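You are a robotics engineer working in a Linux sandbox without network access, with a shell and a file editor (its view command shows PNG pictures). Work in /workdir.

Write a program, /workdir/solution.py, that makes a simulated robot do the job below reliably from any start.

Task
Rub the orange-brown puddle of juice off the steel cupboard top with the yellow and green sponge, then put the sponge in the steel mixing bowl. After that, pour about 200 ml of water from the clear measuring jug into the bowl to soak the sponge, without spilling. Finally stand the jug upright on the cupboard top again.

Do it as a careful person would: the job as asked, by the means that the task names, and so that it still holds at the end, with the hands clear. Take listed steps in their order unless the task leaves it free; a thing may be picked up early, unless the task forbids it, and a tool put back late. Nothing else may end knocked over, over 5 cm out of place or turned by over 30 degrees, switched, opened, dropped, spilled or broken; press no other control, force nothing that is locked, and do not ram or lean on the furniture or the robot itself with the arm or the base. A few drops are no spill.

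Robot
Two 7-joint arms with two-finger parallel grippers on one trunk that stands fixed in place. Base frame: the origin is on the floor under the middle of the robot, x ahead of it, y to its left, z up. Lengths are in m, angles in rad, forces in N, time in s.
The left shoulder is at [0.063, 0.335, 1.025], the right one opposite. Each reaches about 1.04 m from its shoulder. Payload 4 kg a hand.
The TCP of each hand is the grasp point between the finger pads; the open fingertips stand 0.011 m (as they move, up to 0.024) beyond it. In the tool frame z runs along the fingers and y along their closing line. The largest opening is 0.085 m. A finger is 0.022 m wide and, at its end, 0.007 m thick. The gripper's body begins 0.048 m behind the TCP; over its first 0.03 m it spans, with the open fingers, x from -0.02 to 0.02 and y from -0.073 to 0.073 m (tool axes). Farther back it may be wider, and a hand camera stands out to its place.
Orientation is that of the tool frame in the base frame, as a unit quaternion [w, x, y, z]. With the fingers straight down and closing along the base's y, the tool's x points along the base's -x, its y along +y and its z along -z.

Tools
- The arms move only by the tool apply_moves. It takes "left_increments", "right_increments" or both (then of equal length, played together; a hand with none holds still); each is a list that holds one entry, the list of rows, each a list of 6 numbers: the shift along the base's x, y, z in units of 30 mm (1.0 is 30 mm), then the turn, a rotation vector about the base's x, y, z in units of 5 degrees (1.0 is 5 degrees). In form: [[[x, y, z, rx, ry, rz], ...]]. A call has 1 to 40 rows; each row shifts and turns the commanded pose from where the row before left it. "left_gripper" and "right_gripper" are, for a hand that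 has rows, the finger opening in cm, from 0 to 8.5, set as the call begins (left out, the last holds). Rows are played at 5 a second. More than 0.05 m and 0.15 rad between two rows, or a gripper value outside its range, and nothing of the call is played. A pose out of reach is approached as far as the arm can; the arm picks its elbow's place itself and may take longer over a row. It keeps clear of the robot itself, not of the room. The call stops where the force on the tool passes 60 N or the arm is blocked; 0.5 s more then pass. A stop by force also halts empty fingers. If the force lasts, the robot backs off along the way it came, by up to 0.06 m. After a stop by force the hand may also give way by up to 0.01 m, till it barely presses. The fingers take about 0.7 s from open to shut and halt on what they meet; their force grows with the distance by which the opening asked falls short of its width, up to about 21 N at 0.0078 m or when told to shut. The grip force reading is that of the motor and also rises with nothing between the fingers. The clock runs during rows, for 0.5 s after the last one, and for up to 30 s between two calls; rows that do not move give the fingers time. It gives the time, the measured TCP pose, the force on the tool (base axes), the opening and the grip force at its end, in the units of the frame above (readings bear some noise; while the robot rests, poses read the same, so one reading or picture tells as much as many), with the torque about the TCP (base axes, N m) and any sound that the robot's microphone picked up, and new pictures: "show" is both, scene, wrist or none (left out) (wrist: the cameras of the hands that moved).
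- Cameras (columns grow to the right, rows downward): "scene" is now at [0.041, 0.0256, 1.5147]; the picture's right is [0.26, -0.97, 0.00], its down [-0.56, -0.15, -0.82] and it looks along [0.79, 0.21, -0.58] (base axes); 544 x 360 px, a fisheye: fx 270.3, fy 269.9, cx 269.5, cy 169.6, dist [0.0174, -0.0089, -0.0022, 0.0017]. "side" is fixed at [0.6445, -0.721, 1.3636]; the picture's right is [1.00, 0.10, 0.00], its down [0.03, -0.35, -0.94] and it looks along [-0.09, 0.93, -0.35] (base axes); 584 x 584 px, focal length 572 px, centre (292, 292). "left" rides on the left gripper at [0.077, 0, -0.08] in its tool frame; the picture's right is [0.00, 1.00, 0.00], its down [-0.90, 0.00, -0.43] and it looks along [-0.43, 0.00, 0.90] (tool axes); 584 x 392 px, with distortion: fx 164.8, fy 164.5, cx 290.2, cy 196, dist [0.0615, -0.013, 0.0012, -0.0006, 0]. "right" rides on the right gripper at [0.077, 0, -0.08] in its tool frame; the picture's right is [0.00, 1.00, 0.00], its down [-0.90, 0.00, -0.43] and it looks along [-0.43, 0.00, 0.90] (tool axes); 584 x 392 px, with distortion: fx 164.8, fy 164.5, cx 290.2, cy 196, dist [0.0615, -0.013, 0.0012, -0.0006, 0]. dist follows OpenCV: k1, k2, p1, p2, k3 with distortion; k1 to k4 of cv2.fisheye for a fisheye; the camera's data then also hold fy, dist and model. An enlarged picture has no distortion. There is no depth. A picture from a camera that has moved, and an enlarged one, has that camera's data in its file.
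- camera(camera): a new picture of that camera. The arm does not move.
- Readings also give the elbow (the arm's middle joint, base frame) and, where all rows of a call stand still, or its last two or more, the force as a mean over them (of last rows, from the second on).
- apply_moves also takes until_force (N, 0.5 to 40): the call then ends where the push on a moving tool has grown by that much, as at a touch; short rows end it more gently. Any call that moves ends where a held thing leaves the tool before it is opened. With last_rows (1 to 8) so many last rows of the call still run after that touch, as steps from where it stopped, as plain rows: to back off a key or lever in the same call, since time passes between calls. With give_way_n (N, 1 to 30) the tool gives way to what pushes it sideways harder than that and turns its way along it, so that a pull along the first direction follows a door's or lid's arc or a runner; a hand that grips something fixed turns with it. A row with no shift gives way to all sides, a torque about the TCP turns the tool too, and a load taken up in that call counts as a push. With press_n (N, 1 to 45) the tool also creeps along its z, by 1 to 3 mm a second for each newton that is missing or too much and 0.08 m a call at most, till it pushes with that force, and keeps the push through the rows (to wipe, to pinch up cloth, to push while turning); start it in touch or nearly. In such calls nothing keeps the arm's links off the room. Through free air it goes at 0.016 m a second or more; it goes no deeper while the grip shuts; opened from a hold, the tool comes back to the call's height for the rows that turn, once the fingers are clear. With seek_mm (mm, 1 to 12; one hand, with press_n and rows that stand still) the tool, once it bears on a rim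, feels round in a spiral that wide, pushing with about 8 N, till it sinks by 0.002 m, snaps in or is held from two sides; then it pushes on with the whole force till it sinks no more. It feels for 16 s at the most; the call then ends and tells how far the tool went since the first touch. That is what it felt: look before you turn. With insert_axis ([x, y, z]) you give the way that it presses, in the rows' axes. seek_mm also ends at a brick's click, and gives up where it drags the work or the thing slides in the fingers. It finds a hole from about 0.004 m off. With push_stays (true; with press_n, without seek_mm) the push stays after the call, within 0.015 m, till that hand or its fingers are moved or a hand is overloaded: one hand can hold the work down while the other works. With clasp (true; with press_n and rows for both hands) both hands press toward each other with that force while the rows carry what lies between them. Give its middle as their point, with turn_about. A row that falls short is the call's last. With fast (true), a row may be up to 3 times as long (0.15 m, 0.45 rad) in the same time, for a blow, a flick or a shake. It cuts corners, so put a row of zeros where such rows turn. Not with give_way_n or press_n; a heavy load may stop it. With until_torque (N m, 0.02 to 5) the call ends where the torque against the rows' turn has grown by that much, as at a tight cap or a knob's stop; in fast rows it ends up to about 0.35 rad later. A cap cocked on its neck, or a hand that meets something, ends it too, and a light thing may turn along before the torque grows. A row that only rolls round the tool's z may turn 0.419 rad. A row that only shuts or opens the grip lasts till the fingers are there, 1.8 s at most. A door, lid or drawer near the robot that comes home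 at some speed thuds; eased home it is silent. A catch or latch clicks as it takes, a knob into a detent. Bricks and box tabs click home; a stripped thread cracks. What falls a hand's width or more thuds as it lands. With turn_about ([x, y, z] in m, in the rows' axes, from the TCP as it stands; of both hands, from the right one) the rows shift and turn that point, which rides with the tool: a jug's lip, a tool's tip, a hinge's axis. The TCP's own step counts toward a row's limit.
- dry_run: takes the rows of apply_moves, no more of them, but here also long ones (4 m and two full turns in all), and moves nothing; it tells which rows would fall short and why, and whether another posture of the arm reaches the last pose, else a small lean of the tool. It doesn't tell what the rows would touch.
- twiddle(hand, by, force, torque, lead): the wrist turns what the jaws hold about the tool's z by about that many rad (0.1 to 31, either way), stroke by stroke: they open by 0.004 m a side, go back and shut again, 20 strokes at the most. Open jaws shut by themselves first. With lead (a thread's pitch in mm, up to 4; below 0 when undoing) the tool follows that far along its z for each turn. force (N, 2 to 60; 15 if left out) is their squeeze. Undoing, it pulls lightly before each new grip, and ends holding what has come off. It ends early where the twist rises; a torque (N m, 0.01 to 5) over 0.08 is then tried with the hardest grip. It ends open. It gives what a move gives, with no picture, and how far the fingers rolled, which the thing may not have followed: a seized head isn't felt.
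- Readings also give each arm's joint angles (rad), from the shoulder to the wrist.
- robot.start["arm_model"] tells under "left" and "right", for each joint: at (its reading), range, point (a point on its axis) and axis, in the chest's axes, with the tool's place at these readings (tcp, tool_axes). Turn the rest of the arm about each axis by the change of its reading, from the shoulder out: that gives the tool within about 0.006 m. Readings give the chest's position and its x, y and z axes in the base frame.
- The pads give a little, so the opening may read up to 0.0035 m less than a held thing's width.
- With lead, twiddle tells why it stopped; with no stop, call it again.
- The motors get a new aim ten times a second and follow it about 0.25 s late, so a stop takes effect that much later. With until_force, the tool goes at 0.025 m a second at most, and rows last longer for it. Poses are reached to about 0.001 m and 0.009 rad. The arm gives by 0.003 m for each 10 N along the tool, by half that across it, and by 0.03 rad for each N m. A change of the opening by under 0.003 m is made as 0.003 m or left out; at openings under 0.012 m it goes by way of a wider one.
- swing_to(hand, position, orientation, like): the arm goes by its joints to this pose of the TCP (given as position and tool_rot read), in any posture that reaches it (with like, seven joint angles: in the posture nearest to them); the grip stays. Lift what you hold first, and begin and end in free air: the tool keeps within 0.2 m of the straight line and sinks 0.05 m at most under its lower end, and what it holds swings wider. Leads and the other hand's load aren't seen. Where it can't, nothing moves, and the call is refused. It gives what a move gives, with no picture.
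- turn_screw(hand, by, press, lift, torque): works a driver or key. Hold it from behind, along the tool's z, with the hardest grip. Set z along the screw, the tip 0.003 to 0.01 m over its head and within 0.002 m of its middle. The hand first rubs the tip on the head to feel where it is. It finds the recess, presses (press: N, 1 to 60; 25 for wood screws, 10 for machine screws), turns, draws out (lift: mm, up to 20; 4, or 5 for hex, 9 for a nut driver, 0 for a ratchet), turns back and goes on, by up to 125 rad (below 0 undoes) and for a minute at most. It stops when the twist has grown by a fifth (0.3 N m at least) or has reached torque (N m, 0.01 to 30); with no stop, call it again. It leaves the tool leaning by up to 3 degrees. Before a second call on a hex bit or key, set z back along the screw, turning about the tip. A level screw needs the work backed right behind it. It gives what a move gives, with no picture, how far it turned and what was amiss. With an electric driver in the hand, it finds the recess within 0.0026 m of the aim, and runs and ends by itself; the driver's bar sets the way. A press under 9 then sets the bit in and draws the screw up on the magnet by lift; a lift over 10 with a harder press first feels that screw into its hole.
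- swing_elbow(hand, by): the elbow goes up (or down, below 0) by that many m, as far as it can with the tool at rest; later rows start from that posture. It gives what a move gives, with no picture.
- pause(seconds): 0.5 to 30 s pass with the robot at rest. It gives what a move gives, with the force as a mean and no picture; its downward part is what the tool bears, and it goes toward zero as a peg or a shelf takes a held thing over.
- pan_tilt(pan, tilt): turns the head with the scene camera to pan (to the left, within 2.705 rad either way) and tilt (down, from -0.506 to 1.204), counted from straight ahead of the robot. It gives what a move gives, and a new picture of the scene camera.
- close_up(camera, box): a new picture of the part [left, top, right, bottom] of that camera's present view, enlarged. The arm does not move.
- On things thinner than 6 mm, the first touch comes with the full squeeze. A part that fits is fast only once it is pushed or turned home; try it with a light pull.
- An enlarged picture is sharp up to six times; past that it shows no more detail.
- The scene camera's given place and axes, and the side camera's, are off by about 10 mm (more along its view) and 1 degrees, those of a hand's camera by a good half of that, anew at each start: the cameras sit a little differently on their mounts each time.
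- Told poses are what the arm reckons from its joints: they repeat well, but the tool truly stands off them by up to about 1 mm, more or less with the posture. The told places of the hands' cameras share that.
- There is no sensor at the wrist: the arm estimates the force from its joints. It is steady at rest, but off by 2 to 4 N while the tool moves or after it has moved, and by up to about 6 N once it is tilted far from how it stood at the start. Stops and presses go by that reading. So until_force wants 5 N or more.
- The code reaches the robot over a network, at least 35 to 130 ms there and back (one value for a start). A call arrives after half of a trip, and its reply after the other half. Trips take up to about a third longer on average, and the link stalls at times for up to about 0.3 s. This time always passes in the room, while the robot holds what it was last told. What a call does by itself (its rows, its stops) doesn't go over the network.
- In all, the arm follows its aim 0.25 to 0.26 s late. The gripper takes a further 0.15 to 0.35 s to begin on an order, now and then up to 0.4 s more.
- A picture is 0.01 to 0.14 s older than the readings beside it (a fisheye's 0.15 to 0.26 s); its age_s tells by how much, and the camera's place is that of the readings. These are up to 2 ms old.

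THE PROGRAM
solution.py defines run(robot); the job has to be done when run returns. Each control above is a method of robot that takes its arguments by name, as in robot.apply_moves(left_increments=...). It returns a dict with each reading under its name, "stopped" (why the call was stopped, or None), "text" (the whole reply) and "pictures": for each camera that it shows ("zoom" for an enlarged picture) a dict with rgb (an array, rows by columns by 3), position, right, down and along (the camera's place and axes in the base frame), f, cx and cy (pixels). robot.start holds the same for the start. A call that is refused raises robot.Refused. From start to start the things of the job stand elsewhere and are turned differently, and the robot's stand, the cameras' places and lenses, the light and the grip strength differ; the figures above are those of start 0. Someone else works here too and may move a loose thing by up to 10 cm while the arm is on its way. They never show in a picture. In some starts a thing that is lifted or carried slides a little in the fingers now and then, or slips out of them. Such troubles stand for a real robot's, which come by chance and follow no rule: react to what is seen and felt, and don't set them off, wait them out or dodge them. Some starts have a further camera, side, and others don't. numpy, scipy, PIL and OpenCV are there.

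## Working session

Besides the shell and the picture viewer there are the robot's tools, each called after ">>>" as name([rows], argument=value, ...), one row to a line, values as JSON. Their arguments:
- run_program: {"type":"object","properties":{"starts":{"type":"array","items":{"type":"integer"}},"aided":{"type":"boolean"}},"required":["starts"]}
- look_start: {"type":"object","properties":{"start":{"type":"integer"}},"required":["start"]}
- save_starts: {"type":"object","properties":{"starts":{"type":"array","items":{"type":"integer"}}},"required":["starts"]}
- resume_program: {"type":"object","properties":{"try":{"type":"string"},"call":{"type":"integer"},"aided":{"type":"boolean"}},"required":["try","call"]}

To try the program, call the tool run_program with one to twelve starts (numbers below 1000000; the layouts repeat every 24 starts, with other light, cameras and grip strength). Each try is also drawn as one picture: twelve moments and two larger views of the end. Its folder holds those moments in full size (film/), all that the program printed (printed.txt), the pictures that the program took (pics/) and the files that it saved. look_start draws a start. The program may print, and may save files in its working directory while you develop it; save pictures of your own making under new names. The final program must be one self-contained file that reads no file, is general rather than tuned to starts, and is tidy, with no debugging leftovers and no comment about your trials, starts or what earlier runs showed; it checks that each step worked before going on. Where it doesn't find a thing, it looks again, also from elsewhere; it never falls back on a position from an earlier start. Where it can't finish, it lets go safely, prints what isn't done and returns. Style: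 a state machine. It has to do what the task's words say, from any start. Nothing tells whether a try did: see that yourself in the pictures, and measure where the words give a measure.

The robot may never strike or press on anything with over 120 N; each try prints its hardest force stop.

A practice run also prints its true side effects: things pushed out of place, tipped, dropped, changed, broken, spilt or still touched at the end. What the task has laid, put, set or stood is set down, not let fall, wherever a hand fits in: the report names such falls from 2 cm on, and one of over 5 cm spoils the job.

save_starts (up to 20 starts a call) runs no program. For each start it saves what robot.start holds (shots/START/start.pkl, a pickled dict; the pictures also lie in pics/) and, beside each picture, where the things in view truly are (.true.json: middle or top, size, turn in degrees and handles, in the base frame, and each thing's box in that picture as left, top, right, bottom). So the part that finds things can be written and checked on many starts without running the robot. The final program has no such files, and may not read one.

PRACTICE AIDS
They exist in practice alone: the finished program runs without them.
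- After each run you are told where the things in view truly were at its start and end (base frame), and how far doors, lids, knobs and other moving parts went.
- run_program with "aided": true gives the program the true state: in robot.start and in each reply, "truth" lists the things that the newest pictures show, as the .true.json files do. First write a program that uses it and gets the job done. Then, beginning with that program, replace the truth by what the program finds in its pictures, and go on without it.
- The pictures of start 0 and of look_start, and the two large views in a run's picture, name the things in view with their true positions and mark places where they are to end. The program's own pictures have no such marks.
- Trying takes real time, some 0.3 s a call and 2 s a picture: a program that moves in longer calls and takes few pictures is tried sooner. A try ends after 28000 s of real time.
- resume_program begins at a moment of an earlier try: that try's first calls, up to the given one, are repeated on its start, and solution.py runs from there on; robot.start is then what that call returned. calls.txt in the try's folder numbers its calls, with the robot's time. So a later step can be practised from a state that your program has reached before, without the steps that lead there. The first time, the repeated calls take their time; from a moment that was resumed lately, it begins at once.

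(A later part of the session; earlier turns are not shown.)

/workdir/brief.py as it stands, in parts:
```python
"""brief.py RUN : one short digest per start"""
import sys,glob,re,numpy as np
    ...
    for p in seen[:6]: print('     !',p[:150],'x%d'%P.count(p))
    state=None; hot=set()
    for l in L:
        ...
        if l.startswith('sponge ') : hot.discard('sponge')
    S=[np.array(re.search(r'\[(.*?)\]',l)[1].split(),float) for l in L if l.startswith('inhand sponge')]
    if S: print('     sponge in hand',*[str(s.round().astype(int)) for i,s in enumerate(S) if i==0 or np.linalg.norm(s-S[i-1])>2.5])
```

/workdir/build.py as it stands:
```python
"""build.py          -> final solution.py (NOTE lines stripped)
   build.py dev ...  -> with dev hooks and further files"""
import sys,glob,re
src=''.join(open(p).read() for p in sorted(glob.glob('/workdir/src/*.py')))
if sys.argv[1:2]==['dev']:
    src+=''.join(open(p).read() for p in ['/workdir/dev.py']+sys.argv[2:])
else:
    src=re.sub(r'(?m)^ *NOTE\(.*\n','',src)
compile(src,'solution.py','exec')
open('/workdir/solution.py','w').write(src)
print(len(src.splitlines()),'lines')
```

```bash
cd /workdir; cat dev.py; cat src/c_planning.py
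```

```text
# ---- DEV HOOKS
import pickle as _pickle, time as _time, traceback as _tb
np.set_printoptions(precision=3, suppress=True, linewidth=200)
_T, _S = {}, dict(n=0, body=None, log=None, views=[])
_call = Body.call
def _spy(self, control, **k):
    _S['body'] = self
    r = _call(self, control, **k); _S['n'] += 1
    for t in r.get('truth', []) or []:
        old = _T.get(t['name']); _T[t['name']] = t
        if old and 'centre' in t and np.linalg.norm(np.subtract(t['centre'], old['centre'])) > 0.012:
            _w('   truth: %s %s -> %s yaw %s' % (t['name'], old['centre'], t['centre'], t.get('yaw')))
    if control in ('apply_moves', 'swing_to'):
        h = k.get('hand') or ('left' if 'left_increments' in k else 'right')
        rows = k.get(h + '_increments')
        _w('   #%d %.1f %s %s n=%s %s p=%s w=%.4f F=%s q=%s %s' % (_S['n'], r['time_s'], control[:5], h[0], rows and len(rows[0]),
           {a: b for a, b in k.items() if a in ('until_force', 'press_n', h + '_gripper')} or '', np.array(r[h + '_position']), r[h + '_width'],
           np.array(r[h + '_contact_force']).round(0), np.array(r[h + '_joint angles']).round(2), r['stopped'] or ''))
        for line in r['text'].splitlines():
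            if any(w in line for w in ('sound', 'short', 'thud', 'heard')): _w('      text: ' + line[:200])
    job = _S.get('job')
    if job and job.held and r.get('pictures') and control != 'close_up':
        for t in r.get('truth', []) or []:
            if t['name'] == ('sponge' if job.held == 'sponge' else 'measuring jug'):
                tool = self.pose(job.hand).inverse()
                _w('inhand %s %s %s' % (job.held, _mm(tool.apply(t['centre'])), (_mm(tool.apply(t['handles'][0])), t['tilt']) if 'handles' in t else ''))
    for cam, p in (r.get('pictures') or {}).items():
        _w('   #%d picture %s %s' % (_S['n'], control, k.get('camera', '')))
        _S['views'].append(dict(n=_S['n'], camera=k.get('camera', 'scene'), pic=dict(p), truth=dict(_T), state=_S.get('state'), fix={c: f and (f.p, f.R) for c, f in self.camera_fix.items()},
                                now={a: b for a, b in self.now.items() if a not in ('pictures', 'text', 'truth')}))
    return r
Body.call = _spy
def _w(s):
    if _S['log'] is None: _S['log'] = open('log.txt', 'w')
    _S['log'].write(s + '\n'); _S['log'].flush()
def _mm(v): return (np.asarray(v) * 1000).round(1)
def NOTE(tag, *a):
    try:
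        if tag == 'state':
            _S['state'] = a[0]; _S['job'] = a[1]; _w('== %s  t=%.0f call=%d' % (a[0], a[1].body.now['time_s'], _S['n']))
        elif tag == 'sponge':
            cam, f, fit = a; s = 'sponge %s fit %.2f' % (cam, fit)
            if f:
                s += ' at %s yaw %.0f size %s' % (f.pose.p, f.pose.yaw / DEG, f.size)
                if 'sponge' in _T: s += ' err %s' % _mm((f.pose.p - _T['sponge']['centre'])[:2])
            _w(s)
        elif tag == 'bowl':
            cam, p, fit, seen = a; s = 'bowl %s %s fit %.2f seen %.2f' % (cam, p, fit, seen)
            if 'steel mixing bowl' in _T: s += ' err %s' % _mm((p - _T['steel mixing bowl']['centre'])[:2])
            _w(s)
        elif tag == 'jug':
            cam, j = a[:2]; s = 'jug %s %s yaw %.1f tilt %.1f fit %.2f level %.4f (%.0f ml) wfit %.2f' % (cam, j.pose.p, j.pose.yaw / DEG, j.pose.tilt / DEG, j.fit, j.level, water_volume(j.level), j.water_fit)
            if len(a) > 2: s += ' | moved %s %s' % (_mm(j.pose.p - a[2].p), (turn_of(a[2].R.T @ j.pose.R) / DEG).round(1))
            if 'measuring jug' in _T:
                t = _T['measuring jug']; s += ' | err handle %s centre %s yaw %.1f truetilt %s' % (_mm(j.pose.apply([-0.0945, 0, 0.08]) - t['handles'][0]), _mm(j.pose.apply([-0.0145, 0, 0.072]) - t['centre']), wrap(j.pose.yaw - np.pi - t['yaw'] * DEG) / DEG, t.get('tilt'))
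            _w(s)
        elif tag == 'gauge':
            _w('gauge %.0f ml wfit %.2f' % (a[0], a[1]))
        elif tag == 'top':
            s = 'top %s %.1f' % (a[0].p, a[0].yaw / DEG)
            if 'steel cupboard top' in _T: s += ' err %s' % _mm((a[0].apply([0.288, 0, 0]) - _T['steel cupboard top']['top'])[:2])
            _w(s)
        elif tag == 'peak':
            _w('peak told %.2f' % (a[0].last_tilt / DEG))
        else:
            _w(tag + ' ' + ' '.join(str(np.round(x, 3)) if isinstance(x, (float, np.ndarray)) else str(x) for x in a))
    except Exception:
        _w('NOTE failed ' + _tb.format_exc()[-300:])
PEAK = False
_run = run
def run(robot):
    for t in robot.start.get('truth', []) or []: _T[t['name']] = t
    try:
        _run(robot)
    except Exception:
        _w(_tb.format_exc()); print(_tb.format_exc()[-500:])
    finally:
        _pickle.dump(dict(views=_S['views'], start={k: v for k, v in robot.start.items() if k != 'pictures'}), open('views.pkl', 'wb'))


# ------------------------------------------------------------------ the arms' shape and motion

JOINT_COMFORT = np.array([1.0, 0.5, 1.5, 0.6, 1.0, 0.3, 1.0])      # liked distance from the joints' ends
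ARM_KG = np.array([2.0, 2.0, 1.0])          # the arm's own mass, taken to sit at the elbow, the wrist and the tool
SHOULDER_EASY, SHOULDER_MOST = 32.0, 34.0   # in N m; with more the shoulder's motor stalls


@functools.lru_cache(maxsize=64)
def hand_spheres(opening):
    """Spheres (x, y, z, radius) that cover a hand and its wrist, in the tool frame."""
    half, tip = opening / 2, 0.024 - 0.013 * (opening / 0.085) ** 2
    spheres = [(0, 0, -0.085, 0.038), (0, 0, -0.120, 0.045), (0, 0, -0.160, 0.047),
               (0, 0, -0.210, 0.047), (0, 0, -0.260, 0.047), (0, 0, -0.310, 0.055),
               (0.088, 0, -0.092, 0.024), (-0.046, 0, -0.084, 0.021), (-0.046, 0, -0.106, 0.021)]
    for side in (-1, 1):
        spheres += [(0.062, side * 0.025, -0.160, 0.026),
                    (0, side * (0.040 + 0.3 * half), tip - 0.072, 0.014),
                    (0, side * (0.052 + 0.2 * half), -0.073, 0.013),
                    (0, side * (0.004 + 0.7 * half), -0.040, 0.017)]
        for x in (-0.006, 0.006):
            spheres += [(x, side * (half + 0.004), tip - 0.005, 0.005),
                        (x, side * (half + 0.005), tip - 0.018, 0.006),
                        (x, side * (half + 0.007), tip - 0.032, 0.007),
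                        (x, side * (half + 0.024), tip - 0.051, 0.008)]
    return np.array(spheres, float)


class Arm:
    """One arm's kinematics. The methods work on many postures (rows of Q) at once."""

    def __init__(self, start, name):
        self.name, model = name, start["arm_model"][name]
        chest = Pose(start["chest position"], np.array(start["chest axes"], float).T)
        self.low, self.high = np.array(model["range"], float).T
        self._take(chest.apply(model["point"]), unit(model["axis"]) @ chest.R.T,
                   chest * Pose(model["tcp"], np.array(model["tool_axes"], float).T))
        p, R, points, axes = self.forward(-np.array([model["at"]], float))
        self._take(points[0], axes[0], Pose(p[0], R[0]))          # now counted from all joints at 0
        self.shoulder = at_height(self.points[0], self.points[1, 2])
        self.upper, self.fore, self.hand = np.diff([*self.points[[1, 3, 5], 2], self.tool.p[2]])
        self.sign = np.sign(self.axes[:, 1] + self.axes[:, 2])

    def _take(self, points, axes, tool):
        self.points, self.axes, self.tool = points, axes, Pose(tool.p, turn(turn_of(tool.R)))
        self._cross = np.cross(np.eye(3), axes[:, None, :])
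        self._cross2 = self._cross @ self._cross

    def forward(self, Q):
        """Tool places and axes, and the joints' places and axes."""
        R, t = np.broadcast_to(np.eye(3), (len(Q), 3, 3)), np.zeros((len(Q), 3))
        points, axes = [], []
        for i, angle in enumerate(Q.T[:, :, None, None]):
            points.append(R @ self.points[i] + t)
            axes.append(R @ self.axes[i])
            R = R @ (np.eye(3) + np.sin(angle) * self._cross[i] + (1 - np.cos(angle)) * self._cross2[i])
            t = points[-1] - R @ self.points[i]
        return R @ self.tool.p + t, R @ self.tool.R, np.stack(points, 1), np.stack(axes, 1)

    def tool_at(self, q):
        p, R, _, _ = self.forward(np.array([q], float))
        return Pose(p[0], R[0])

    def follow(self, Q, p, R, rounds=3):
        """The postures nearest to Q that put the tool at p, R, and what is left of the error."""
        for i in range(rounds + 1):
            now_p, now_R, points, axes = self.forward(Q)
            error = np.hstack([p - now_p, 0.3 * turn_of(R @ now_R.transpose(0, 2, 1))])
            if i < rounds:
                Jt = np.concatenate([np.cross(axes, now_p[:, None] - points), 0.3 * axes], 2)
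                step = (Jt @ np.linalg.solve(Jt.transpose(0, 2, 1) @ Jt + 2e-4 * np.eye(6), error[..., None]))[..., 0]
                step *= np.minimum(1, 0.4 / np.maximum(np.abs(step).max(1, keepdims=True), 1e-9))
                Q = np.clip(Q + step, self.low, self.high)
        return Q, np.linalg.norm(error, axis=1)

    def elbow_up(self, p, R, flip):
        """Postures for tool poses with the elbow on top; flip picks the wrist's other solution."""
        wrist = p - self.hand * R[:, :, 2] - self.shoulder
        a, b = self.upper, self.fore
        d = np.clip(np.linalg.norm(wrist, axis=1), 0.15, a + b - 0.002)
        q4 = np.pi - np.arccos((a * a + b * b - d * d) / (2 * a * b))
        q2 = np.arccos(unit(wrist)[:, 2]) - np.arccos((a * a + d * d - b * b) / (2 * a * d))
        forearm = Rotation.from_euler("ZY", np.column_stack([bearing(wrist), q2 + q4])).as_matrix()
        M = forearm.transpose(0, 2, 1) @ R @ self.tool.R.T
        q5 = wrap(np.arctan2(M[:, 1, 2], M[:, 0, 2]) + np.pi * flip)
        q6 = np.arccos(np.clip(M[:, 2, 2], -1, 1)) * (1 - 2 * flip)
        q7 = wrap(np.arctan2(M[:, 2, 1], -M[:, 2, 0]) + np.pi * flip)
        Q = np.column_stack([bearing(wrist), q2, 0 * q2, q4, q5, q6, q7]) * self.sign
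        return np.clip(Q, self.low, self.high)

    def swivel(self, Q):
        """How far the elbow is swung out sideways: 0 on top, 1 level with the arm."""
        return np.abs(self.forward(Q)[3][:, 3, 2])

    def shoulder_torque(self, Q, load, kg):
        """What the second joint bears, with a load of that mass at those places."""
        p, _, points, axes = self.forward(Q)
        levers = np.stack([points[:, 3], points[:, 5], p, load], 1) - points[:, [1]]
        return 9.81 * np.abs((np.cross(levers, UP) * axes[:, [1]]).sum(-1) @ np.append(ARM_KG, kg))

    def spheres(self, Q, carried, count=4):
        """Centres and radii of spheres that cover the links and `carried` (tool frame)."""
        p, R, points, _ = self.forward(Q)
        share = np.linspace(0, 1, count, endpoint=False)[None, :, None]
        links = [points[:, [i]] * (1 - share) + points[:, [i + 2]] * share for i in (1, 3)]
        centres = np.concatenate([carried[:, :3] @ R.transpose(0, 2, 1) + p[:, None], *links], 1)
        return centres, np.concatenate([carried[:, 3], np.full(2 * count, 0.055)])


def distance_to_line(r, z, line):
    """Distance of points (r, z) from a polyline."""
    best = np.inf
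    for (r0, z0), (dr, dz) in zip(line[:-1], np.diff(line, axis=0)):
        share = np.clip(((r - r0) * dr + (z - z0) * dz) / (dr * dr + dz * dz), 0, 1)
        best = np.minimum(best, np.hypot(r - r0 - share * dr, z - z0 - share * dz))
    return best


def distance_to_post(points, place, radius, top):
    side = np.hypot(points[..., 0] - place[0], points[..., 1] - place[1]) - radius
    above = points[..., 2] - top
    return np.hypot(np.maximum(side, 0), np.maximum(above, 0)) + np.minimum(np.maximum(side, above), 0)


class World:
    """What is known to stand where."""

    def __init__(self):
        self.top = None         # pose: the middle of the top's front edge, x toward the wall
        self.bowl = None        # place
        self.jug = None         # pose
        self.posts = []         # other tall things: place, radius, top
        self.bare = []          # places where a thing can be put down

    def clearance(self, centres, radii, ignore=()):
        """For each set of spheres, its least distance from everything not ignored."""
        gaps = [distance_to_post(centres, (0, 0), 0.07, 1.6)]
        gaps += [distance_to_post(centres, *post) for post in self.posts]
        if "top" not in ignore:
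            gaps.append(centres[..., 2] - TOP_Z + 0.01)
        if self.top is not None:
            local = (centres - self.top.p) @ self.top.R
            gaps += [TOP_DEPTH + 0.02 - local[..., 0], TOP_LENGTH / 2 + 0.05 + local[..., 1]]     # the corner's walls
        if self.bowl is not None and "bowl" not in ignore:
            r = np.linalg.norm(centres[..., :2] - self.bowl[:2], axis=-1)
            wall = BOWL_WALL[3:] if "bowl floor" in ignore else BOWL_WALL
            gaps.append(distance_to_line(r, centres[..., 2] - TOP_Z, wall))
        if self.jug is not None and "jug" not in ignore:
            for x, radius in ((0, JUG_RIM_R), (-0.085, 0.018), (0.06, 0.015)):
                gaps.append(distance_to_post(centres, self.jug.apply([x, 0, 0]), radius, TOP_Z + JUG_H))
        return (np.minimum.reduce(gaps) - radii).min(-1)


class Leg:
    """A straight piece of a route: where it ends and what the hand is like on it."""

    def __init__(self, pose, opening, load=None, ignore=(), steps=3, kg=0.0):
        self.pose, self.opening, self.load, self.ignore, self.steps, self.kg = pose, opening, load, ignore, steps, kg

    def spheres(self):
        hand = hand_spheres(self.opening)
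        return hand if self.load is None else np.vstack([hand, self.load])


class Plan:
    """A route that an arm can follow from the posture q: where each leg ends, and how awkward it all is."""

    def __init__(self, hand, postures, poses, cost, **facts):
        self.hand, self.poses, self.cost = hand, poses, cost
        self.q, self.postures, self.end = postures[0], postures[1:], postures[-1]
        self.__dict__.update(facts)


def rate_routes(arm, world, options, q=None):
    """Plans for those options that the arm can follow, the best first.

    An option is (legs, cost, facts); all have legs of like kinds. With q, the routes begin
    at that posture, else at their first leg's pose in whichever posture suits them.
    """
    if not options:
        return []
    places = np.array([[leg.pose.p for leg in legs] for legs, _, _ in options])
    axes = np.array([[leg.pose.R for leg in legs] for legs, _, _ in options])
    wrists = np.linalg.norm(places - arm.hand * axes[..., 2] - arm.shoulder, axis=-1)
    which = np.flatnonzero(wrists.max(1) < arm.upper + arm.fore - 0.004)
    if not len(which):
        return []
    if q is None:
        flip, which = np.repeat([0, 1], len(which)), np.tile(which, 2)
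        p, R = places[which, 0], axes[which, 0]
        Q, _ = arm.follow(arm.elbow_up(p, R, flip), p, R, 6)
    else:
        Q = np.tile(q, (len(which), 1))
        p, R, _, _ = arm.forward(Q)
    postures, cost = Q[:, None], np.zeros((5, len(which)))       # the worst for joints, elbow, clearance, speed and torque
    for i, kind in enumerate(options[0][0]):
        loads = np.array([options[k][0][i].spheres() for k in which])
        shift = places[which, i] - p
        spin = turn_of(axes[which, i] @ R.transpose(0, 2, 1))
        good = np.ones(len(which), bool)
        for share in np.linspace(0, 1, kind.steps + 1)[1:]:
            now_p, now_R, before = p + share * shift, turn(share * spin) @ R, Q
            Q, error = arm.follow(Q, now_p, now_R)
            centres, radii = arm.spheres(Q, loads[0])
            centres[:, :loads.shape[1]] = loads[..., :3] @ now_R.transpose(0, 2, 1) + now_p[:, None]
            gap = world.clearance(centres, radii, kind.ignore)
            slack = np.minimum(Q - arm.low, arm.high - Q)
            hurry = np.abs(Q - before).max(1) / (0.1 + (np.linalg.norm(spin, axis=1)
                                                        + 4 * np.linalg.norm(shift, axis=1)) / kind.steps)
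            torque = 0 * gap
            if kind.kg:
                torque = arm.shoulder_torque(Q, centres[:, loads.shape[1] - len(kind.load):loads.shape[1]].mean(1), kind.kg)
            good &= (error < 0.003) & (gap > 0.004) & (slack.min(1) > 0.02) & (torque < SHOULDER_MOST)
            cost = np.maximum(cost, [(np.maximum(1 - slack / JOINT_COMFORT, 0) ** 2).sum(1) * 3, 2 * arm.swivel(Q) ** 2,
                                     np.maximum(1 - gap / 0.035, 0) ** 2 * 3, np.maximum(hurry - 1.2, 0),
                                     0.4 * np.maximum(torque - SHOULDER_EASY, 0)])
        p, R = places[which, i][good], axes[which, i][good]
        postures = np.concatenate([postures, Q[:, None]], 1)[good]
        which, Q, cost = which[good], Q[good], cost[:, good]
        if not len(which):
            return []
    plans = [Plan(arm.name, way, [leg.pose for leg in options[k][0]], c + options[k][1], **options[k][2])
             for k, way, c in zip(which, postures, cost.sum(0))]
    return sorted(plans, key=lambda plan: plan.cost)
```

```bash
cd /workdir; cat src/c_routes.py
```

```text
# ------------------------------------------------------------------ routes for the sponge and the jug
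# A `hold` is the tool's pose in the frame of the thing that it holds.

OPEN, ON_SPONGE, AT_HANDLE, AT_RIM, SHUT = 0.085, 0.025, 0.028, 0.032, 0.0
OVER_ALL = 0.165                    # a load's foot so high over the top clears the bowl and the jug
SPONGE_BULGE = 0.008                # squeezed, the sponge reaches so much farther from the hand
SPONGE_BULK = np.column_stack([grid([-0.027, 0.027], [-0.012, 0.012], [0.02]), np.full(4, 0.02)])
JUG_BULK = np.column_stack([np.vstack([circle(0.034, 0.018, 8), circle(0.038, 0.07, 8), circle(0.042, 0.126, 8),
                                       [[0.055, 0, 0.128], [-0.085, 0, 0.12], [-0.082, 0, 0.045]]]), np.full(27, 0.02)])
YAWS = np.arange(0, 360, 15) * DEG
AWKWARD, RELAY_COST = 3.0, 4.0      # costs over which it pays to turn the jug first, or to change hands
JUG_KG = 0.8                        # well filled
BRIM_X = 0.064                      # the water runs over once it stands at the rim's height this far from the axis


def load_of(bulk, hold):
    """A held thing's spheres in the tool frame."""
    return np.column_stack([hold.inverse().apply(bulk[:, :3]), bulk[:, 3]])


def jug_leg(pose, hold, steps):
    """A leg on which the jug is carried by its handle."""
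    return Leg(pose, 0.01, load_of(JUG_BULK, hold), ["jug", "top"], steps, JUG_KG)


def raised(pose, hold, height):
    """The tool's pose moved up or down till the held thing's foot is at that height over the top."""
    return pose.shifted(UP * (TOP_Z + height - (pose * hold.inverse()).p[2]))


class Planner:
    """Makes routes and rates them. Where q is given they begin at that posture, else at any."""

    def __init__(self, arms, world):
        self.arms, self.world = arms, world
        self.whim, self.dice = 0.0, np.random.default_rng(0)       # how much chance adds to the costs

    def rate(self, hand, options, q, turning=0.25):
        options = [(legs, cost + self.whim * self.dice.random(), facts) for legs, cost, facts in options]
        if q is not None:
            here = self.arms[hand].tool_at(q)
            options = [(legs, cost + turning * max(here.angle_to(leg.pose) for leg in legs[:2]), facts)
                       for legs, cost, facts in options]
        return rate_routes(self.arms[hand], self.world, options, q)

    def outward(self, hand, point):
        return unit((point - self.arms[hand].shoulder) * [1, 1, 0])

    def hidden_share(self, hand, q, carried, points, by_bowl=False):
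        """The share of the points that the arm, in the posture q, (or the bowl) hides from the head."""
        centres, radii = self.arms[hand].spheres(q[None], carried, 8)
        offsets = np.vstack([centres[0], self.world.bowl + UP * 0.06]) - HEAD
        reach = np.sqrt((offsets ** 2).sum(1) - np.append(radii + 0.01, 0.1 * by_bowl) ** 2)
        along = unit(points - HEAD) @ offsets.T
        return ((along > reach) & (along < np.linalg.norm(points - HEAD, axis=1)[:, None] + 0.05)).any(1).mean()

    def withdraw(self, hand, q, opening):
        """Legs: back along the fingers, then up and toward the shoulder."""
        here, options = self.arms[hand].tool_at(q), []
        for back, pull in itertools.product((0.07, 0.11, 0.0), (0.0, 0.06, 0.12)):
            free = here.back(back)
            high = at_height(free.p - pull * self.outward(hand, free.p), max(free.p[2], TOP_Z + 0.24))
            options.append(([Leg(free, opening, ignore=["jug", "top", "bowl floor"], steps=1),
                             Leg(Pose(high, here.R), opening, steps=5)], 10 * abs(back - 0.07) + 2 * pull, {}))
        return self.rate(hand, options, q)

    def overlook(self, point):
        """Plans of either hand to hold its camera high over a point."""
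        plans = []
        for hand in HANDS:
            options = []
            for swerve, pitch, short in itertools.product(around(0, 60, 30) * DEG, (75 * DEG, 60 * DEG), (0.06, 0.14)):
                azimuth = bearing(self.outward(hand, point)) + swerve
                pose = Pose(at_height(point - short * heading(azimuth), TOP_Z + 0.26), aim(azimuth, pitch))
                options.append(([Leg(pose, OPEN, steps=1)], 2 * short - pitch + 0.2 * abs(swerve), {}))
            plans += self.rate(hand, options, None)
        return plans

    def pick_sponge(self, hand, sponge, q=None):
        """Legs: a look from high up, just over the sponge, around it, lifted."""
        options = []
        for flip, lean, roll, skew in itertools.product((0, np.pi), around(0, 30, 10) * DEG,
                                                        around(0, 5, 5) * DEG, around(0, 12, 12) * DEG):
            pinch = UP * max(0.024, sponge.size[2] - 0.035)
            hold = Pose(pinch + UP * SPONGE_BULGE, aim(0, np.pi / 2 - lean))
            lying = standing(sponge.pose.p, sponge.pose.yaw + flip + skew)
            grasp = lying * Pose(pinch, turn([roll, 0, 0]) @ hold.R)
            if grasp.R[:, 2] @ self.outward(hand, grasp.p) < -0.05:
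                continue
            near = grasp.back(0.03 + sponge.size[2])
            legs = [Leg(near.shifted(UP * 0.15 - 0.08 * self.outward(hand, grasp.p)), OPEN, steps=2),
                    Leg(near, OPEN), Leg(grasp, OPEN, ignore=["top"], steps=1),
                    Leg(grasp.shifted(UP * 0.04), ON_SPONGE, load_of(SPONGE_BULK, hold), ["top"], 1)]
            options.append((legs, 0.8 * abs(lean) + 6 * abs(roll) + 2.5 * abs(skew), dict(hold=hold)))
        return self.rate(hand, options, q, 3.0)

    def carry(self, hand, q, hold, load, goal, height):
        """Legs that lift a load to a height and bring it over the tool's goal."""
        here = self.arms[hand].tool_at(q)
        return [Leg(raised(here, hold, height), ON_SPONGE, load, ["top", "bowl floor"], 1),
                Leg(raised(goal, hold, height), ON_SPONGE, load, ["top"], 8)]

    def wipe(self, hand, q, hold, length, juice):
        """Legs: up, over the juice, down, then the corners of what the lanes cover."""
        load, options = load_of(SPONGE_BULK, hold), []
        for yaw, height in itertools.product(YAWS, (0.04, OVER_ALL)):
            axes = standing([0, 0], yaw)
            local = axes.inverse().apply(juice)
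            middle, half = (local.max(0) + local.min(0)) / 2, np.ptp(local, axis=0) / 2
            side, end = max(half[0] + 0.028 - length / 2, 0.005), half[1] + 0.03

            def at(u, v):
                return axes * Pose([middle[0] + u, middle[1] + v, 0]) * hold

            lanes = np.linspace(-side, side, int(np.ceil(2 * side / (length / 3))) + 1)
            strokes = [at(u, v) for u in lanes for v in (-end, end, -end)]
            legs = self.carry(hand, q, hold, load, strokes[0], height) \
                + [Leg(at(u * side, v * end), ON_SPONGE, load, ["top"], 2) for u, v in ((-1, -1), (-1, 1), (1, 1), (1, -1))]
            legs.append(Leg(strokes[-1].shifted(UP * 0.04), ON_SPONGE, load, ["top"], 1))
            options.append((legs, 3 * height, dict(strokes=strokes)))
        return self.rate(hand, options, q)

    def uncover(self, hand, q, hold, point):
        """Legs: up, then aside so that the arm doesn't hide the place around that point from the head."""
        load, options = load_of(SPONGE_BULK, hold), []
        for inward, along, yaw in itertools.product((0.0, 0.1), (-0.3, -0.2, 0.2, 0.3), YAWS):
            goal = standing(point + self.world.top.R @ [inward, along, 0], yaw) * hold
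            options.append((self.carry(hand, q, hold, load, goal, OVER_ALL), abs(along), {}))
        plans, place = self.rate(hand, options, q), point + np.vstack([circle(r, 0, 12) for r in (0.04, 0.1, 0.14)])
        for plan in plans:
            plan.cost += 30 * self.hidden_share(hand, plan.end, np.vstack([hand_spheres(ON_SPONGE), load]), place, True)
        return plans

    def put_sponge(self, hand, q, hold, goals, height):
        """Legs: up, over the goal, down, opened, out again. A goal is the sponge's pose and its cost."""
        load, options = load_of(SPONGE_BULK, hold), []
        for goal, cost in goals:
            down = goal * hold
            legs = self.carry(hand, q, hold, load, down, height) \
                + [Leg(down, ON_SPONGE, load, ["top", "bowl floor"]), Leg(down, OPEN, None, ["top", "bowl floor"], 1),
                   Leg(at_exit(down, self.outward(hand, down.p)), OPEN, None, ["top", "bowl floor"], 4)]
            options.append((legs, cost, dict(goal=goal)))
        return self.rate(hand, options, q)

    def stow(self, hand, q, hold):
        outward, goals = self.outward(hand, self.world.bowl), []
        for yaw, tip, shift in itertools.product(YAWS, (0, 10 * DEG, 20 * DEG), (0, 0.012)):
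            place = self.world.bowl + shift * outward + UP * (0.006 + 0.035 * np.sin(tip))
            goals.append((Pose(place, turn(np.cross(outward, UP) * tip) @ turn(UP * yaw)), 2 * tip + 10 * shift))
        return self.put_sponge(hand, q, hold, goals, OVER_ALL)

    def relay(self, hand, q, hold, size):
        """Plans to lay the sponge on the top, where the other hand can bring it to the bowl if that may be."""
        places = [p for p in self.world.bare if level_distance(p, self.world.bowl) > BOWL_R + 0.1]
        places.sort(key=lambda p: max(level_distance(p, arm.shoulder) for arm in self.arms.values()))
        goals = [(standing(p, yaw), 0.03 * rank) for rank, p in enumerate(places[:12]) for yaw in YAWS[::2]]
        plans = (self.put_sponge(hand, q, hold, goals, 0.04) or self.put_sponge(hand, q, hold, goals, OVER_ALL))[:8]
        for plan in plans:
            taken = self.pick_sponge(other(hand), Sponge(plan.goal, size))[:3]
            plan.cost += min([pick.cost + least_cost(self.stow(pick.hand, pick.end, pick.hold))
                              for pick in taken] + [3 * RELAY_COST])
        return plans

    def fetch_sponge(self, hand, sponge, juice, q=None):
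        """Plans to pick it up, counting the wiping (if there is juice) and the way to the bowl."""
        plans = self.pick_sponge(hand, sponge, q)[:14 if q is None else 4]
        for plan in plans:
            end = plan.end
            if juice is not None:
                wiping = best_plan(self.wipe(hand, end, plan.hold, sponge.size[0], juice))
                plan.cost += min(wiping.cost, 2 * RELAY_COST) if wiping else 2 * RELAY_COST
                end = wiping.end if wiping else end
            plan.cost += min(least_cost(self.stow(hand, end, plan.hold)), RELAY_COST)
        return plans

    def pouring(self, hold, azimuth, tilt):
        """The tool's pose with the jug tilted toward azimuth, its lip over the bowl and its foot over the rim."""
        axes = turn(UP * azimuth) @ turn([0, tilt, 0])
        height = BOWL_H + 0.028 + max(JUG_H * np.cos(tilt) - 0.021 * np.sin(tilt), 0.03)
        lip = self.world.bowl - 0.03 * heading(azimuth) + UP * height
        return Pose(lip - axes @ JUG_LIP, axes) * hold

    def pour_legs(self, hold, azimuth):
        return [jug_leg(self.pouring(hold, azimuth, tilt * DEG), hold, steps)
                for tilt, steps in ((0, 8), (25, 2), (45, 2), (68, 2))]

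    def take_handle(self, hand, jug, q=None):
        """Legs: a look from high up, before the handle, around it, drawn off the top, up, over the bowl, tilted."""
        options = []
        for side, pitch in itertools.product((-1, 1), (22 * DEG, 30 * DEG, 37 * DEG)):
            hold = Pose([-0.096, 0, 0.105], turn([0, -0.0365, 0]) @ aim(side * np.pi / 2, pitch)).back(0.008)
            grasp, lifts = jug * hold, []
            for pull in (0.0, 0.035, 0.07):
                drawn = grasp.shifted(-pull * self.outward(hand, grasp.p))
                legs = [Leg(grasp.back(0.12).shifted(UP * 0.085), AT_HANDLE, steps=2),
                        Leg(grasp.back(0.07), AT_HANDLE, ignore=["jug"]), Leg(grasp, AT_HANDLE, ignore=["jug"], steps=1),
                        jug_leg(drawn.shifted(UP * 0.03), hold, 1), jug_leg(drawn.shifted(UP * OVER_ALL), hold, 2)]
                lifts.append((legs, 8 * pull, dict(legs=legs, pull=pull)))
            for lift in self.rate(hand, lifts, q)[:1]:
                options += [(lift.legs + self.pour_legs(hold, azimuth),
                             3 * abs(pitch - 30 * DEG) + 0.3 * abs(wrap(azimuth - jug.yaw)) + 8 * lift.pull, dict(hold=hold))
                            for azimuth in YAWS]
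        return self.rate(hand, options, q, 3.0)

    def pour(self, hand, q, hold):
        """Legs: up, over the bowl (which the head should see then), tilted."""
        up = jug_leg(raised(self.arms[hand].tool_at(q), hold, OVER_ALL), hold, 1)
        plans = self.rate(hand, [([up] + self.pour_legs(hold, azimuth), 0, dict(azimuth=azimuth)) for azimuth in YAWS], q, 0.3)
        for plan in plans:
            plan.cost += 1.5 * self.hidden_share(hand, plan.postures[1], hand_spheres(0.01), self.world.bowl + BOWL_RIM)
        return plans

    def stand_jug(self, hand, q, hold, home):
        """Legs: up, over `home` or a bare place near it, down, drawn back, up."""
        def options(places, yaws):
            for place, yaw in itertools.product(places, yaws):
                goal = standing(place, home.yaw + yaw)
                down = goal * hold
                legs = [jug_leg(raised(here, hold, OVER_ALL), hold, 1), jug_leg(down.shifted(UP * OVER_ALL), hold, 10),
                        jug_leg(down, hold, 3), Leg(down.back(0.07), AT_HANDLE, ignore=["jug"], steps=1),
                        Leg(down.back(0.12).shifted(UP * 0.085), AT_HANDLE, ignore=["jug"], steps=2)]
                yield legs, 6 * level_distance(place, home.p) + 0.5 * abs(yaw), dict(goal=goal)

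        here = self.arms[hand].tool_at(q)
        bare = [p for p in self.world.bare if on_top(self.world.top, p, -0.13)]
        bare.sort(key=lambda p: level_distance(p, home.p))
        return self.rate(hand, options([home.p], [0]), q, 0.0) \
            or self.rate(hand, options([home.p] + bare[:200:5], around(0, 80, 20) * DEG), q, 0.0)

    def shift_jug(self, hand, jug, goals, q=None):
        """Legs: a look from high up, over the rim, around it, drawn and turned to a goal, out again."""
        options = []
        for where, side, pitch in itertools.product(np.array([60, 80, 100, 120, 140, 220, 240, 260, 280, 300]) * DEG,
                                                    (-1, 1), (30 * DEG, 38 * DEG, 50 * DEG)):
            depth = 0.040 * np.sin(pitch) - 0.021
            hold = Pose(heading(where) * 0.0585 + UP * (JUG_H - depth), aim(where + side * np.pi / 2, pitch))
            pinch, load = jug * hold, load_of(JUG_BULK, hold)
            legs = [Leg(pinch.back(0.09).shifted(UP * 0.06), AT_RIM, steps=2),
                    Leg(pinch.back(0.02).shifted(UP * 0.04), AT_RIM, ignore=["jug"]),
                    Leg(pinch, AT_RIM, ignore=["jug"], steps=1)]
            if not self.rate(hand, [(legs, 0, {})], q):
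                continue
            for goal, cost in goals:
                way = [standing(goal.p, jug.yaw + share * wrap(goal.yaw - jug.yaw)) * hold for share in np.linspace(0, 1, 9)]
                out = [Leg(way[-1].back(0.02).shifted(UP * 0.04), AT_RIM, ignore=["jug"], steps=1),
                       Leg(way[-1].back(0.09).shifted(UP * 0.06), AT_RIM, ignore=["jug"], steps=1)]
                options.append((legs + [Leg(pose, 0.005, load, ["jug", "top"], 1) for pose in way] + out,
                                cost + 2 * (50 * DEG - pitch), dict(hold=hold, goal=goal)))
        return self.rate(hand, options, q, 3.0)

    def handy_poses(self, jug):
        """Poses near the jug's, each with a cost that tells how far it is from one with a handy handle."""
        goals, present, yaws = [], self.world.jug, np.arange(-180, 180, 20) * DEG
        for pull in (0.02, 0.07, 0.12):
            place, costs = jug.p - pull * self.world.top.R[:, 0], []
            if not on_top(self.world.top, place, -0.13):
                continue
            for yaw in yaws:
                self.world.jug = standing(place, jug.yaw + yaw)
                costs.append([least_cost(self.take_handle(hand, self.world.jug)) for hand in HANDS])
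            between = np.maximum(costs, np.roll(costs, -1, 0)).min(1)       # leaves 10 degrees to spare either way
            for yaw in yaws + 10 * DEG:
                still_to_turn = np.abs(wrap(yaws + 10 * DEG - yaw))
                cost = (between + np.where(still_to_turn > 0.01, 4 + 3 * still_to_turn, 0)).min()
                if np.isfinite(cost) and abs(yaw) < 140 * DEG:
                    goals.append((standing(place, jug.yaw + yaw), cost + 0.6 * abs(yaw) + 6 * pull))
        self.world.jug = present
        return goals


def at_exit(pose, outward):
    """A pose well over this one and nearer to the shoulder."""
    return Pose(at_height(pose.p - 0.03 * outward, TOP_Z + 0.2), pose.R)


def other(hand):
    return HANDS[hand == HANDS[0]]


def least_cost(plans):
    return min((plan.cost for plan in plans), default=np.inf)


def best_plan(plans):
    return min(plans, key=lambda plan: plan.cost, default=None)


def brim_tilt(volume):
    """The tilt at which the jug holds just so much water."""
    z = np.linspace(JUG_FLOOR, JUG_H, 140)
    radius = np.polyval(JUG_INSIDE, z)

    def held(tilt):
        u = np.clip((BRIM_X - (JUG_H - z) / np.tan(tilt)) / radius, -1, 1)
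        return 1e6 * np.mean(radius ** 2 * (np.arccos(u) - u * np.sqrt(1 - u * u))) * (JUG_H - JUG_FLOOR)

    return brentq(lambda tilt: held(tilt) - np.clip(volume, 20, 1100), 1 * DEG, 89 * DEG)
```

```bash
cd /workdir; python - <<'E'
s=open('brief.py').read()
a=s.index("    state=None; hot=set()"); b=s.index("    S=[np.array")
s=s[:a]+'''    state=None; turned=False
    for l in L:
        if l.startswith('=='):
            state=l.split()[1]
        m=re.match(r' +truth: (.*?) (\\[.*?\\]) -> (\\[.*?\\])',l)
        if m:
            a,b=[np.array(eval(x)) for x in m.groups()[1:]]
            if abs(a[2]-b[2])<0.004: print('     MOVED',state,m[1],a,((b-a)*1000).round())
'''+s[b:]
open('brief.py','w').write(s)
E
python brief.py 024 | cut -c1-200; python build.py dev
```

```text
024_start0 S fs g g W c st S fj G G cj P sj G cj P sj G S fin
     gauge 576 579 457 379 | tilt 53.65>53.67 56.85>56.84 | left [] 1.0
     MOVED wipe sponge [ 0.567 -0.14   0.917] [-26.  91.  -1.]
     MOVED wipe sponge [ 0.541 -0.049  0.916] [44. 16.  0.]
     MOVED wipe sponge [ 0.585 -0.033  0.916] [ 39. -68.   0.]
     MOVED stow_sponge sponge [ 0.56  -0.268  1.079] [ 12. 505.   0.]
     sponge in hand [-4  0 18]
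024_start6 S fs g g W c st S fj G G cj REC sj S fj G G cj P sj G cj P sj G S fin
     gauge 504 512 498 502 353 301 | tilt 57.02>57.19 59.35>59.28 | left [] 1.0
     ! carry_jug: the bowl is not to be seen x1
     MOVED wipe sponge [ 0.481 -0.109  0.916] [108.  74.   0.]
     MOVED wipe sponge [ 0.589 -0.035  0.916] [-45. -77.   0.]
     MOVED wipe sponge [ 0.544 -0.112  0.916] [-26. -27.   0.]
     MOVED stow_sponge sponge [0.557 0.127 1.079] [ 96. 184.   1.]
     sponge in hand [ 0  0 18]
024_start8 S fs g g W c st lay S fs g g st S fj fr TURN S fj G G cj P sj G cj P sj G S fin
     gauge 604 610 492 406 | tilt 52.32>52.57 55.88>56.08 | left [] 1.0
     MOVED wipe sponge [ 0.549 -0.078  0.917] [ 98. 115.  -1.]
     MOVED wipe sponge [0.647 0.037 0.916] [ -52. -139.    0.]
     sponge in hand [-2 -1 18]
024_start10 S fs g g W c st S fj fr TURN S fj G G cj P sj G cj P sj G S fin
     gauge 554 555 410 339 | tilt 54.69>54.95 57.18>57.57 | left [] 1.0
     MOVED wipe sponge [ 0.509 -0.09   0.917] [ 55. 127.  -1.]
     MOVED wipe sponge [0.564 0.037 0.916] [   4. -136.    0.]
     MOVED stow_sponge sponge [0.557 0.177 1.08 ] [ 80. 236.  -1.]
     MOVED turn_jug measuring jug [ 0.72  -0.133  0.973] [-33.   1.   1.]
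     sponge in hand [-6  0 17]
024_start11 S fs g g W c st lay S fs g g st S fj G G cj P sj G cj P sj G S fin
     gauge 621 605 488 401 | tilt 52.55>52.65 56.04>56.07 | left [] 1.0
     MOVED wipe sponge [ 0.481 -0.159  0.917] [112.  77.  -1.]
     MOVED wipe sponge [ 0.593 -0.082  0.916] [-50. -83.   0.]
     MOVED wipe sponge [ 0.543 -0.165  0.916] [-26. -26.   0.]
     sponge in hand [ 0  0 17]
024_start12 S fs g g W c st S fj fr TURN S fj G G cj P sj G cj P sj G S fin
     gauge 556 563 432 368 | tilt 54.31>54.36 57.15>57.09 | left [] 1.0
     MOVED wipe sponge [ 0.529 -0.043  0.918] [127.  49.  -1.]
     MOVED wipe sponge [0.656 0.006 0.917] [-70. -65.   0.]
     MOVED wipe sponge [ 0.586 -0.059  0.917] [-33. -19.   0.]
     MOVED stow_sponge sponge [0.607 0.177 1.078] [121. 171.   1.]
     MOVED turn_jug measuring jug [ 0.941 -0.083  0.972] [-14.  -4.   1.]
     sponge in hand [-5  0 19]
024_start13 S fs g g W c st S fj fr TURN S fj G G cj P sj G cj P sj G S fin
     gauge 469 476 318 274 | tilt 58.21>58.35 60.14>60.01 | left [] 1.0
     MOVED wipe sponge [ 0.634 -0.137  0.918] [-80. 120.  -1.]
     MOVED wipe sponge [ 0.554 -0.017  0.917] [119. -77.   0.]
     MOVED stow_sponge sponge [ 0.603 -0.268  1.079] [ 38. 472.  -1.]
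     MOVED turn_jug measuring jug [ 0.928 -0.259  0.972] [-67.  -6.   2.]
     sponge in hand [-5 -1 19]
024_start14 S fs g g W c st lay S fs g g st S fj G G cj P sj G G cj P sj G S fin
     gauge 551 557 417 417 363 | tilt 54.58>54.61 57.01>57.11 | left [] 1.0
     MOVED wipe sponge [ 0.516 -0.089  0.917] [ 55. 128.  -1.]
     MOVED wipe sponge [0.571 0.039 0.916] [   8. -137.    0.]
     sponge in hand [-3  0 18]
024_start15 S fs g g W c st lay S fs g g st S fj G G cj P sj G cj P sj G S fin
     gauge 596 601 489 387 | tilt 52.71>52.73 56.29>56.46 | left [] 1.0
     MOVED wipe sponge [ 0.582 -0.144  0.917] [-50.  82.  -1.]
     MOVED wipe sponge [ 0.532 -0.062  0.916] [37. 25.  0.]
     MOVED wipe sponge [ 0.569 -0.037  0.916] [ 57. -57.   0.]
     sponge in hand [ 0  0 18]
024_start16 S fs g g W c st S fj fr TURN S fj G G cj P sj G G cj P sj G S fin
     gauge 581 579 434 434 384 | tilt 53.66>53.71 55.89>55.89 | left [] 1.0
     MOVED wipe sponge [ 0.33  -0.533  0.917] [46. 80. -1.]
     MOVED wipe sponge [ 0.376 -0.453  0.916] [ 43. -17.   0.]
     MOVED wipe sponge [ 0.419 -0.47   0.916] [-21. -79.   0.]
     MOVED stow_sponge sponge [ 0.237 -0.618  1.079] [472. 406.   1.]
     MOVED turn_jug measuring jug [ 0.628 -0.802  0.973] [-76.  93.   1.]
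     sponge in hand [ 1  1 17]
024_start17 S fs g g W c st lay S fs g g st S fj G G cj P sj G cj P sj G S fin
     gauge 427 432 295 219 | tilt 60.27>60.09 63.01>63.22 | left [] 1.0
     MOVED wipe sponge [ 0.529 -0.194  0.917] [ 21. 137.   0.]
     MOVED wipe sponge [ 0.55  -0.057  0.917] [  42. -128.   -1.]
     sponge in hand [-3  0 18] [ 0  0 19]
024_start18 S fs g g W c st S fj fr TURN S fj G G cj P sj G G cj P sj G S fin
     gauge 467 471 311 318 273 | tilt 58.45>58.25 60.29>60.46 | left [] 1.0
     MOVED wipe sponge [ 0.564 -0.192  0.917] [-25.  90.  -1.]
     MOVED wipe sponge [ 0.539 -0.102  0.916] [44. 16.  0.]
     MOVED wipe sponge [ 0.583 -0.086  0.916] [ 40. -69.   0.]
     MOVED stow_sponge sponge [ 0.556 -0.318  1.08 ] [ 33. 490.   0.]
     MOVED turn_jug measuring jug [ 0.924 -0.099  0.972] [-62.   6.   1.]
     MOVED stand_jug measuring jug [ 0.865 -0.095  0.973] [-15.  -7.  -1.]
     sponge in hand [-3  0 17]
1845 lines
```

```bash
cd /workdir; sed -i "s/if abs(a\[2\]-b\[2\])<0.004: print/if abs(a[2]-b[2])<0.004 and not (m[1]=='sponge' and state in ('wipe','stow_sponge','lay_sponge','check_top')) and state!='turn_jug': print/" brief.py; python brief.py 024 | grep MOVED
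```

```text
     MOVED stand_jug measuring jug [ 0.865 -0.095  0.973] [-15.  -7.  -1.]
```

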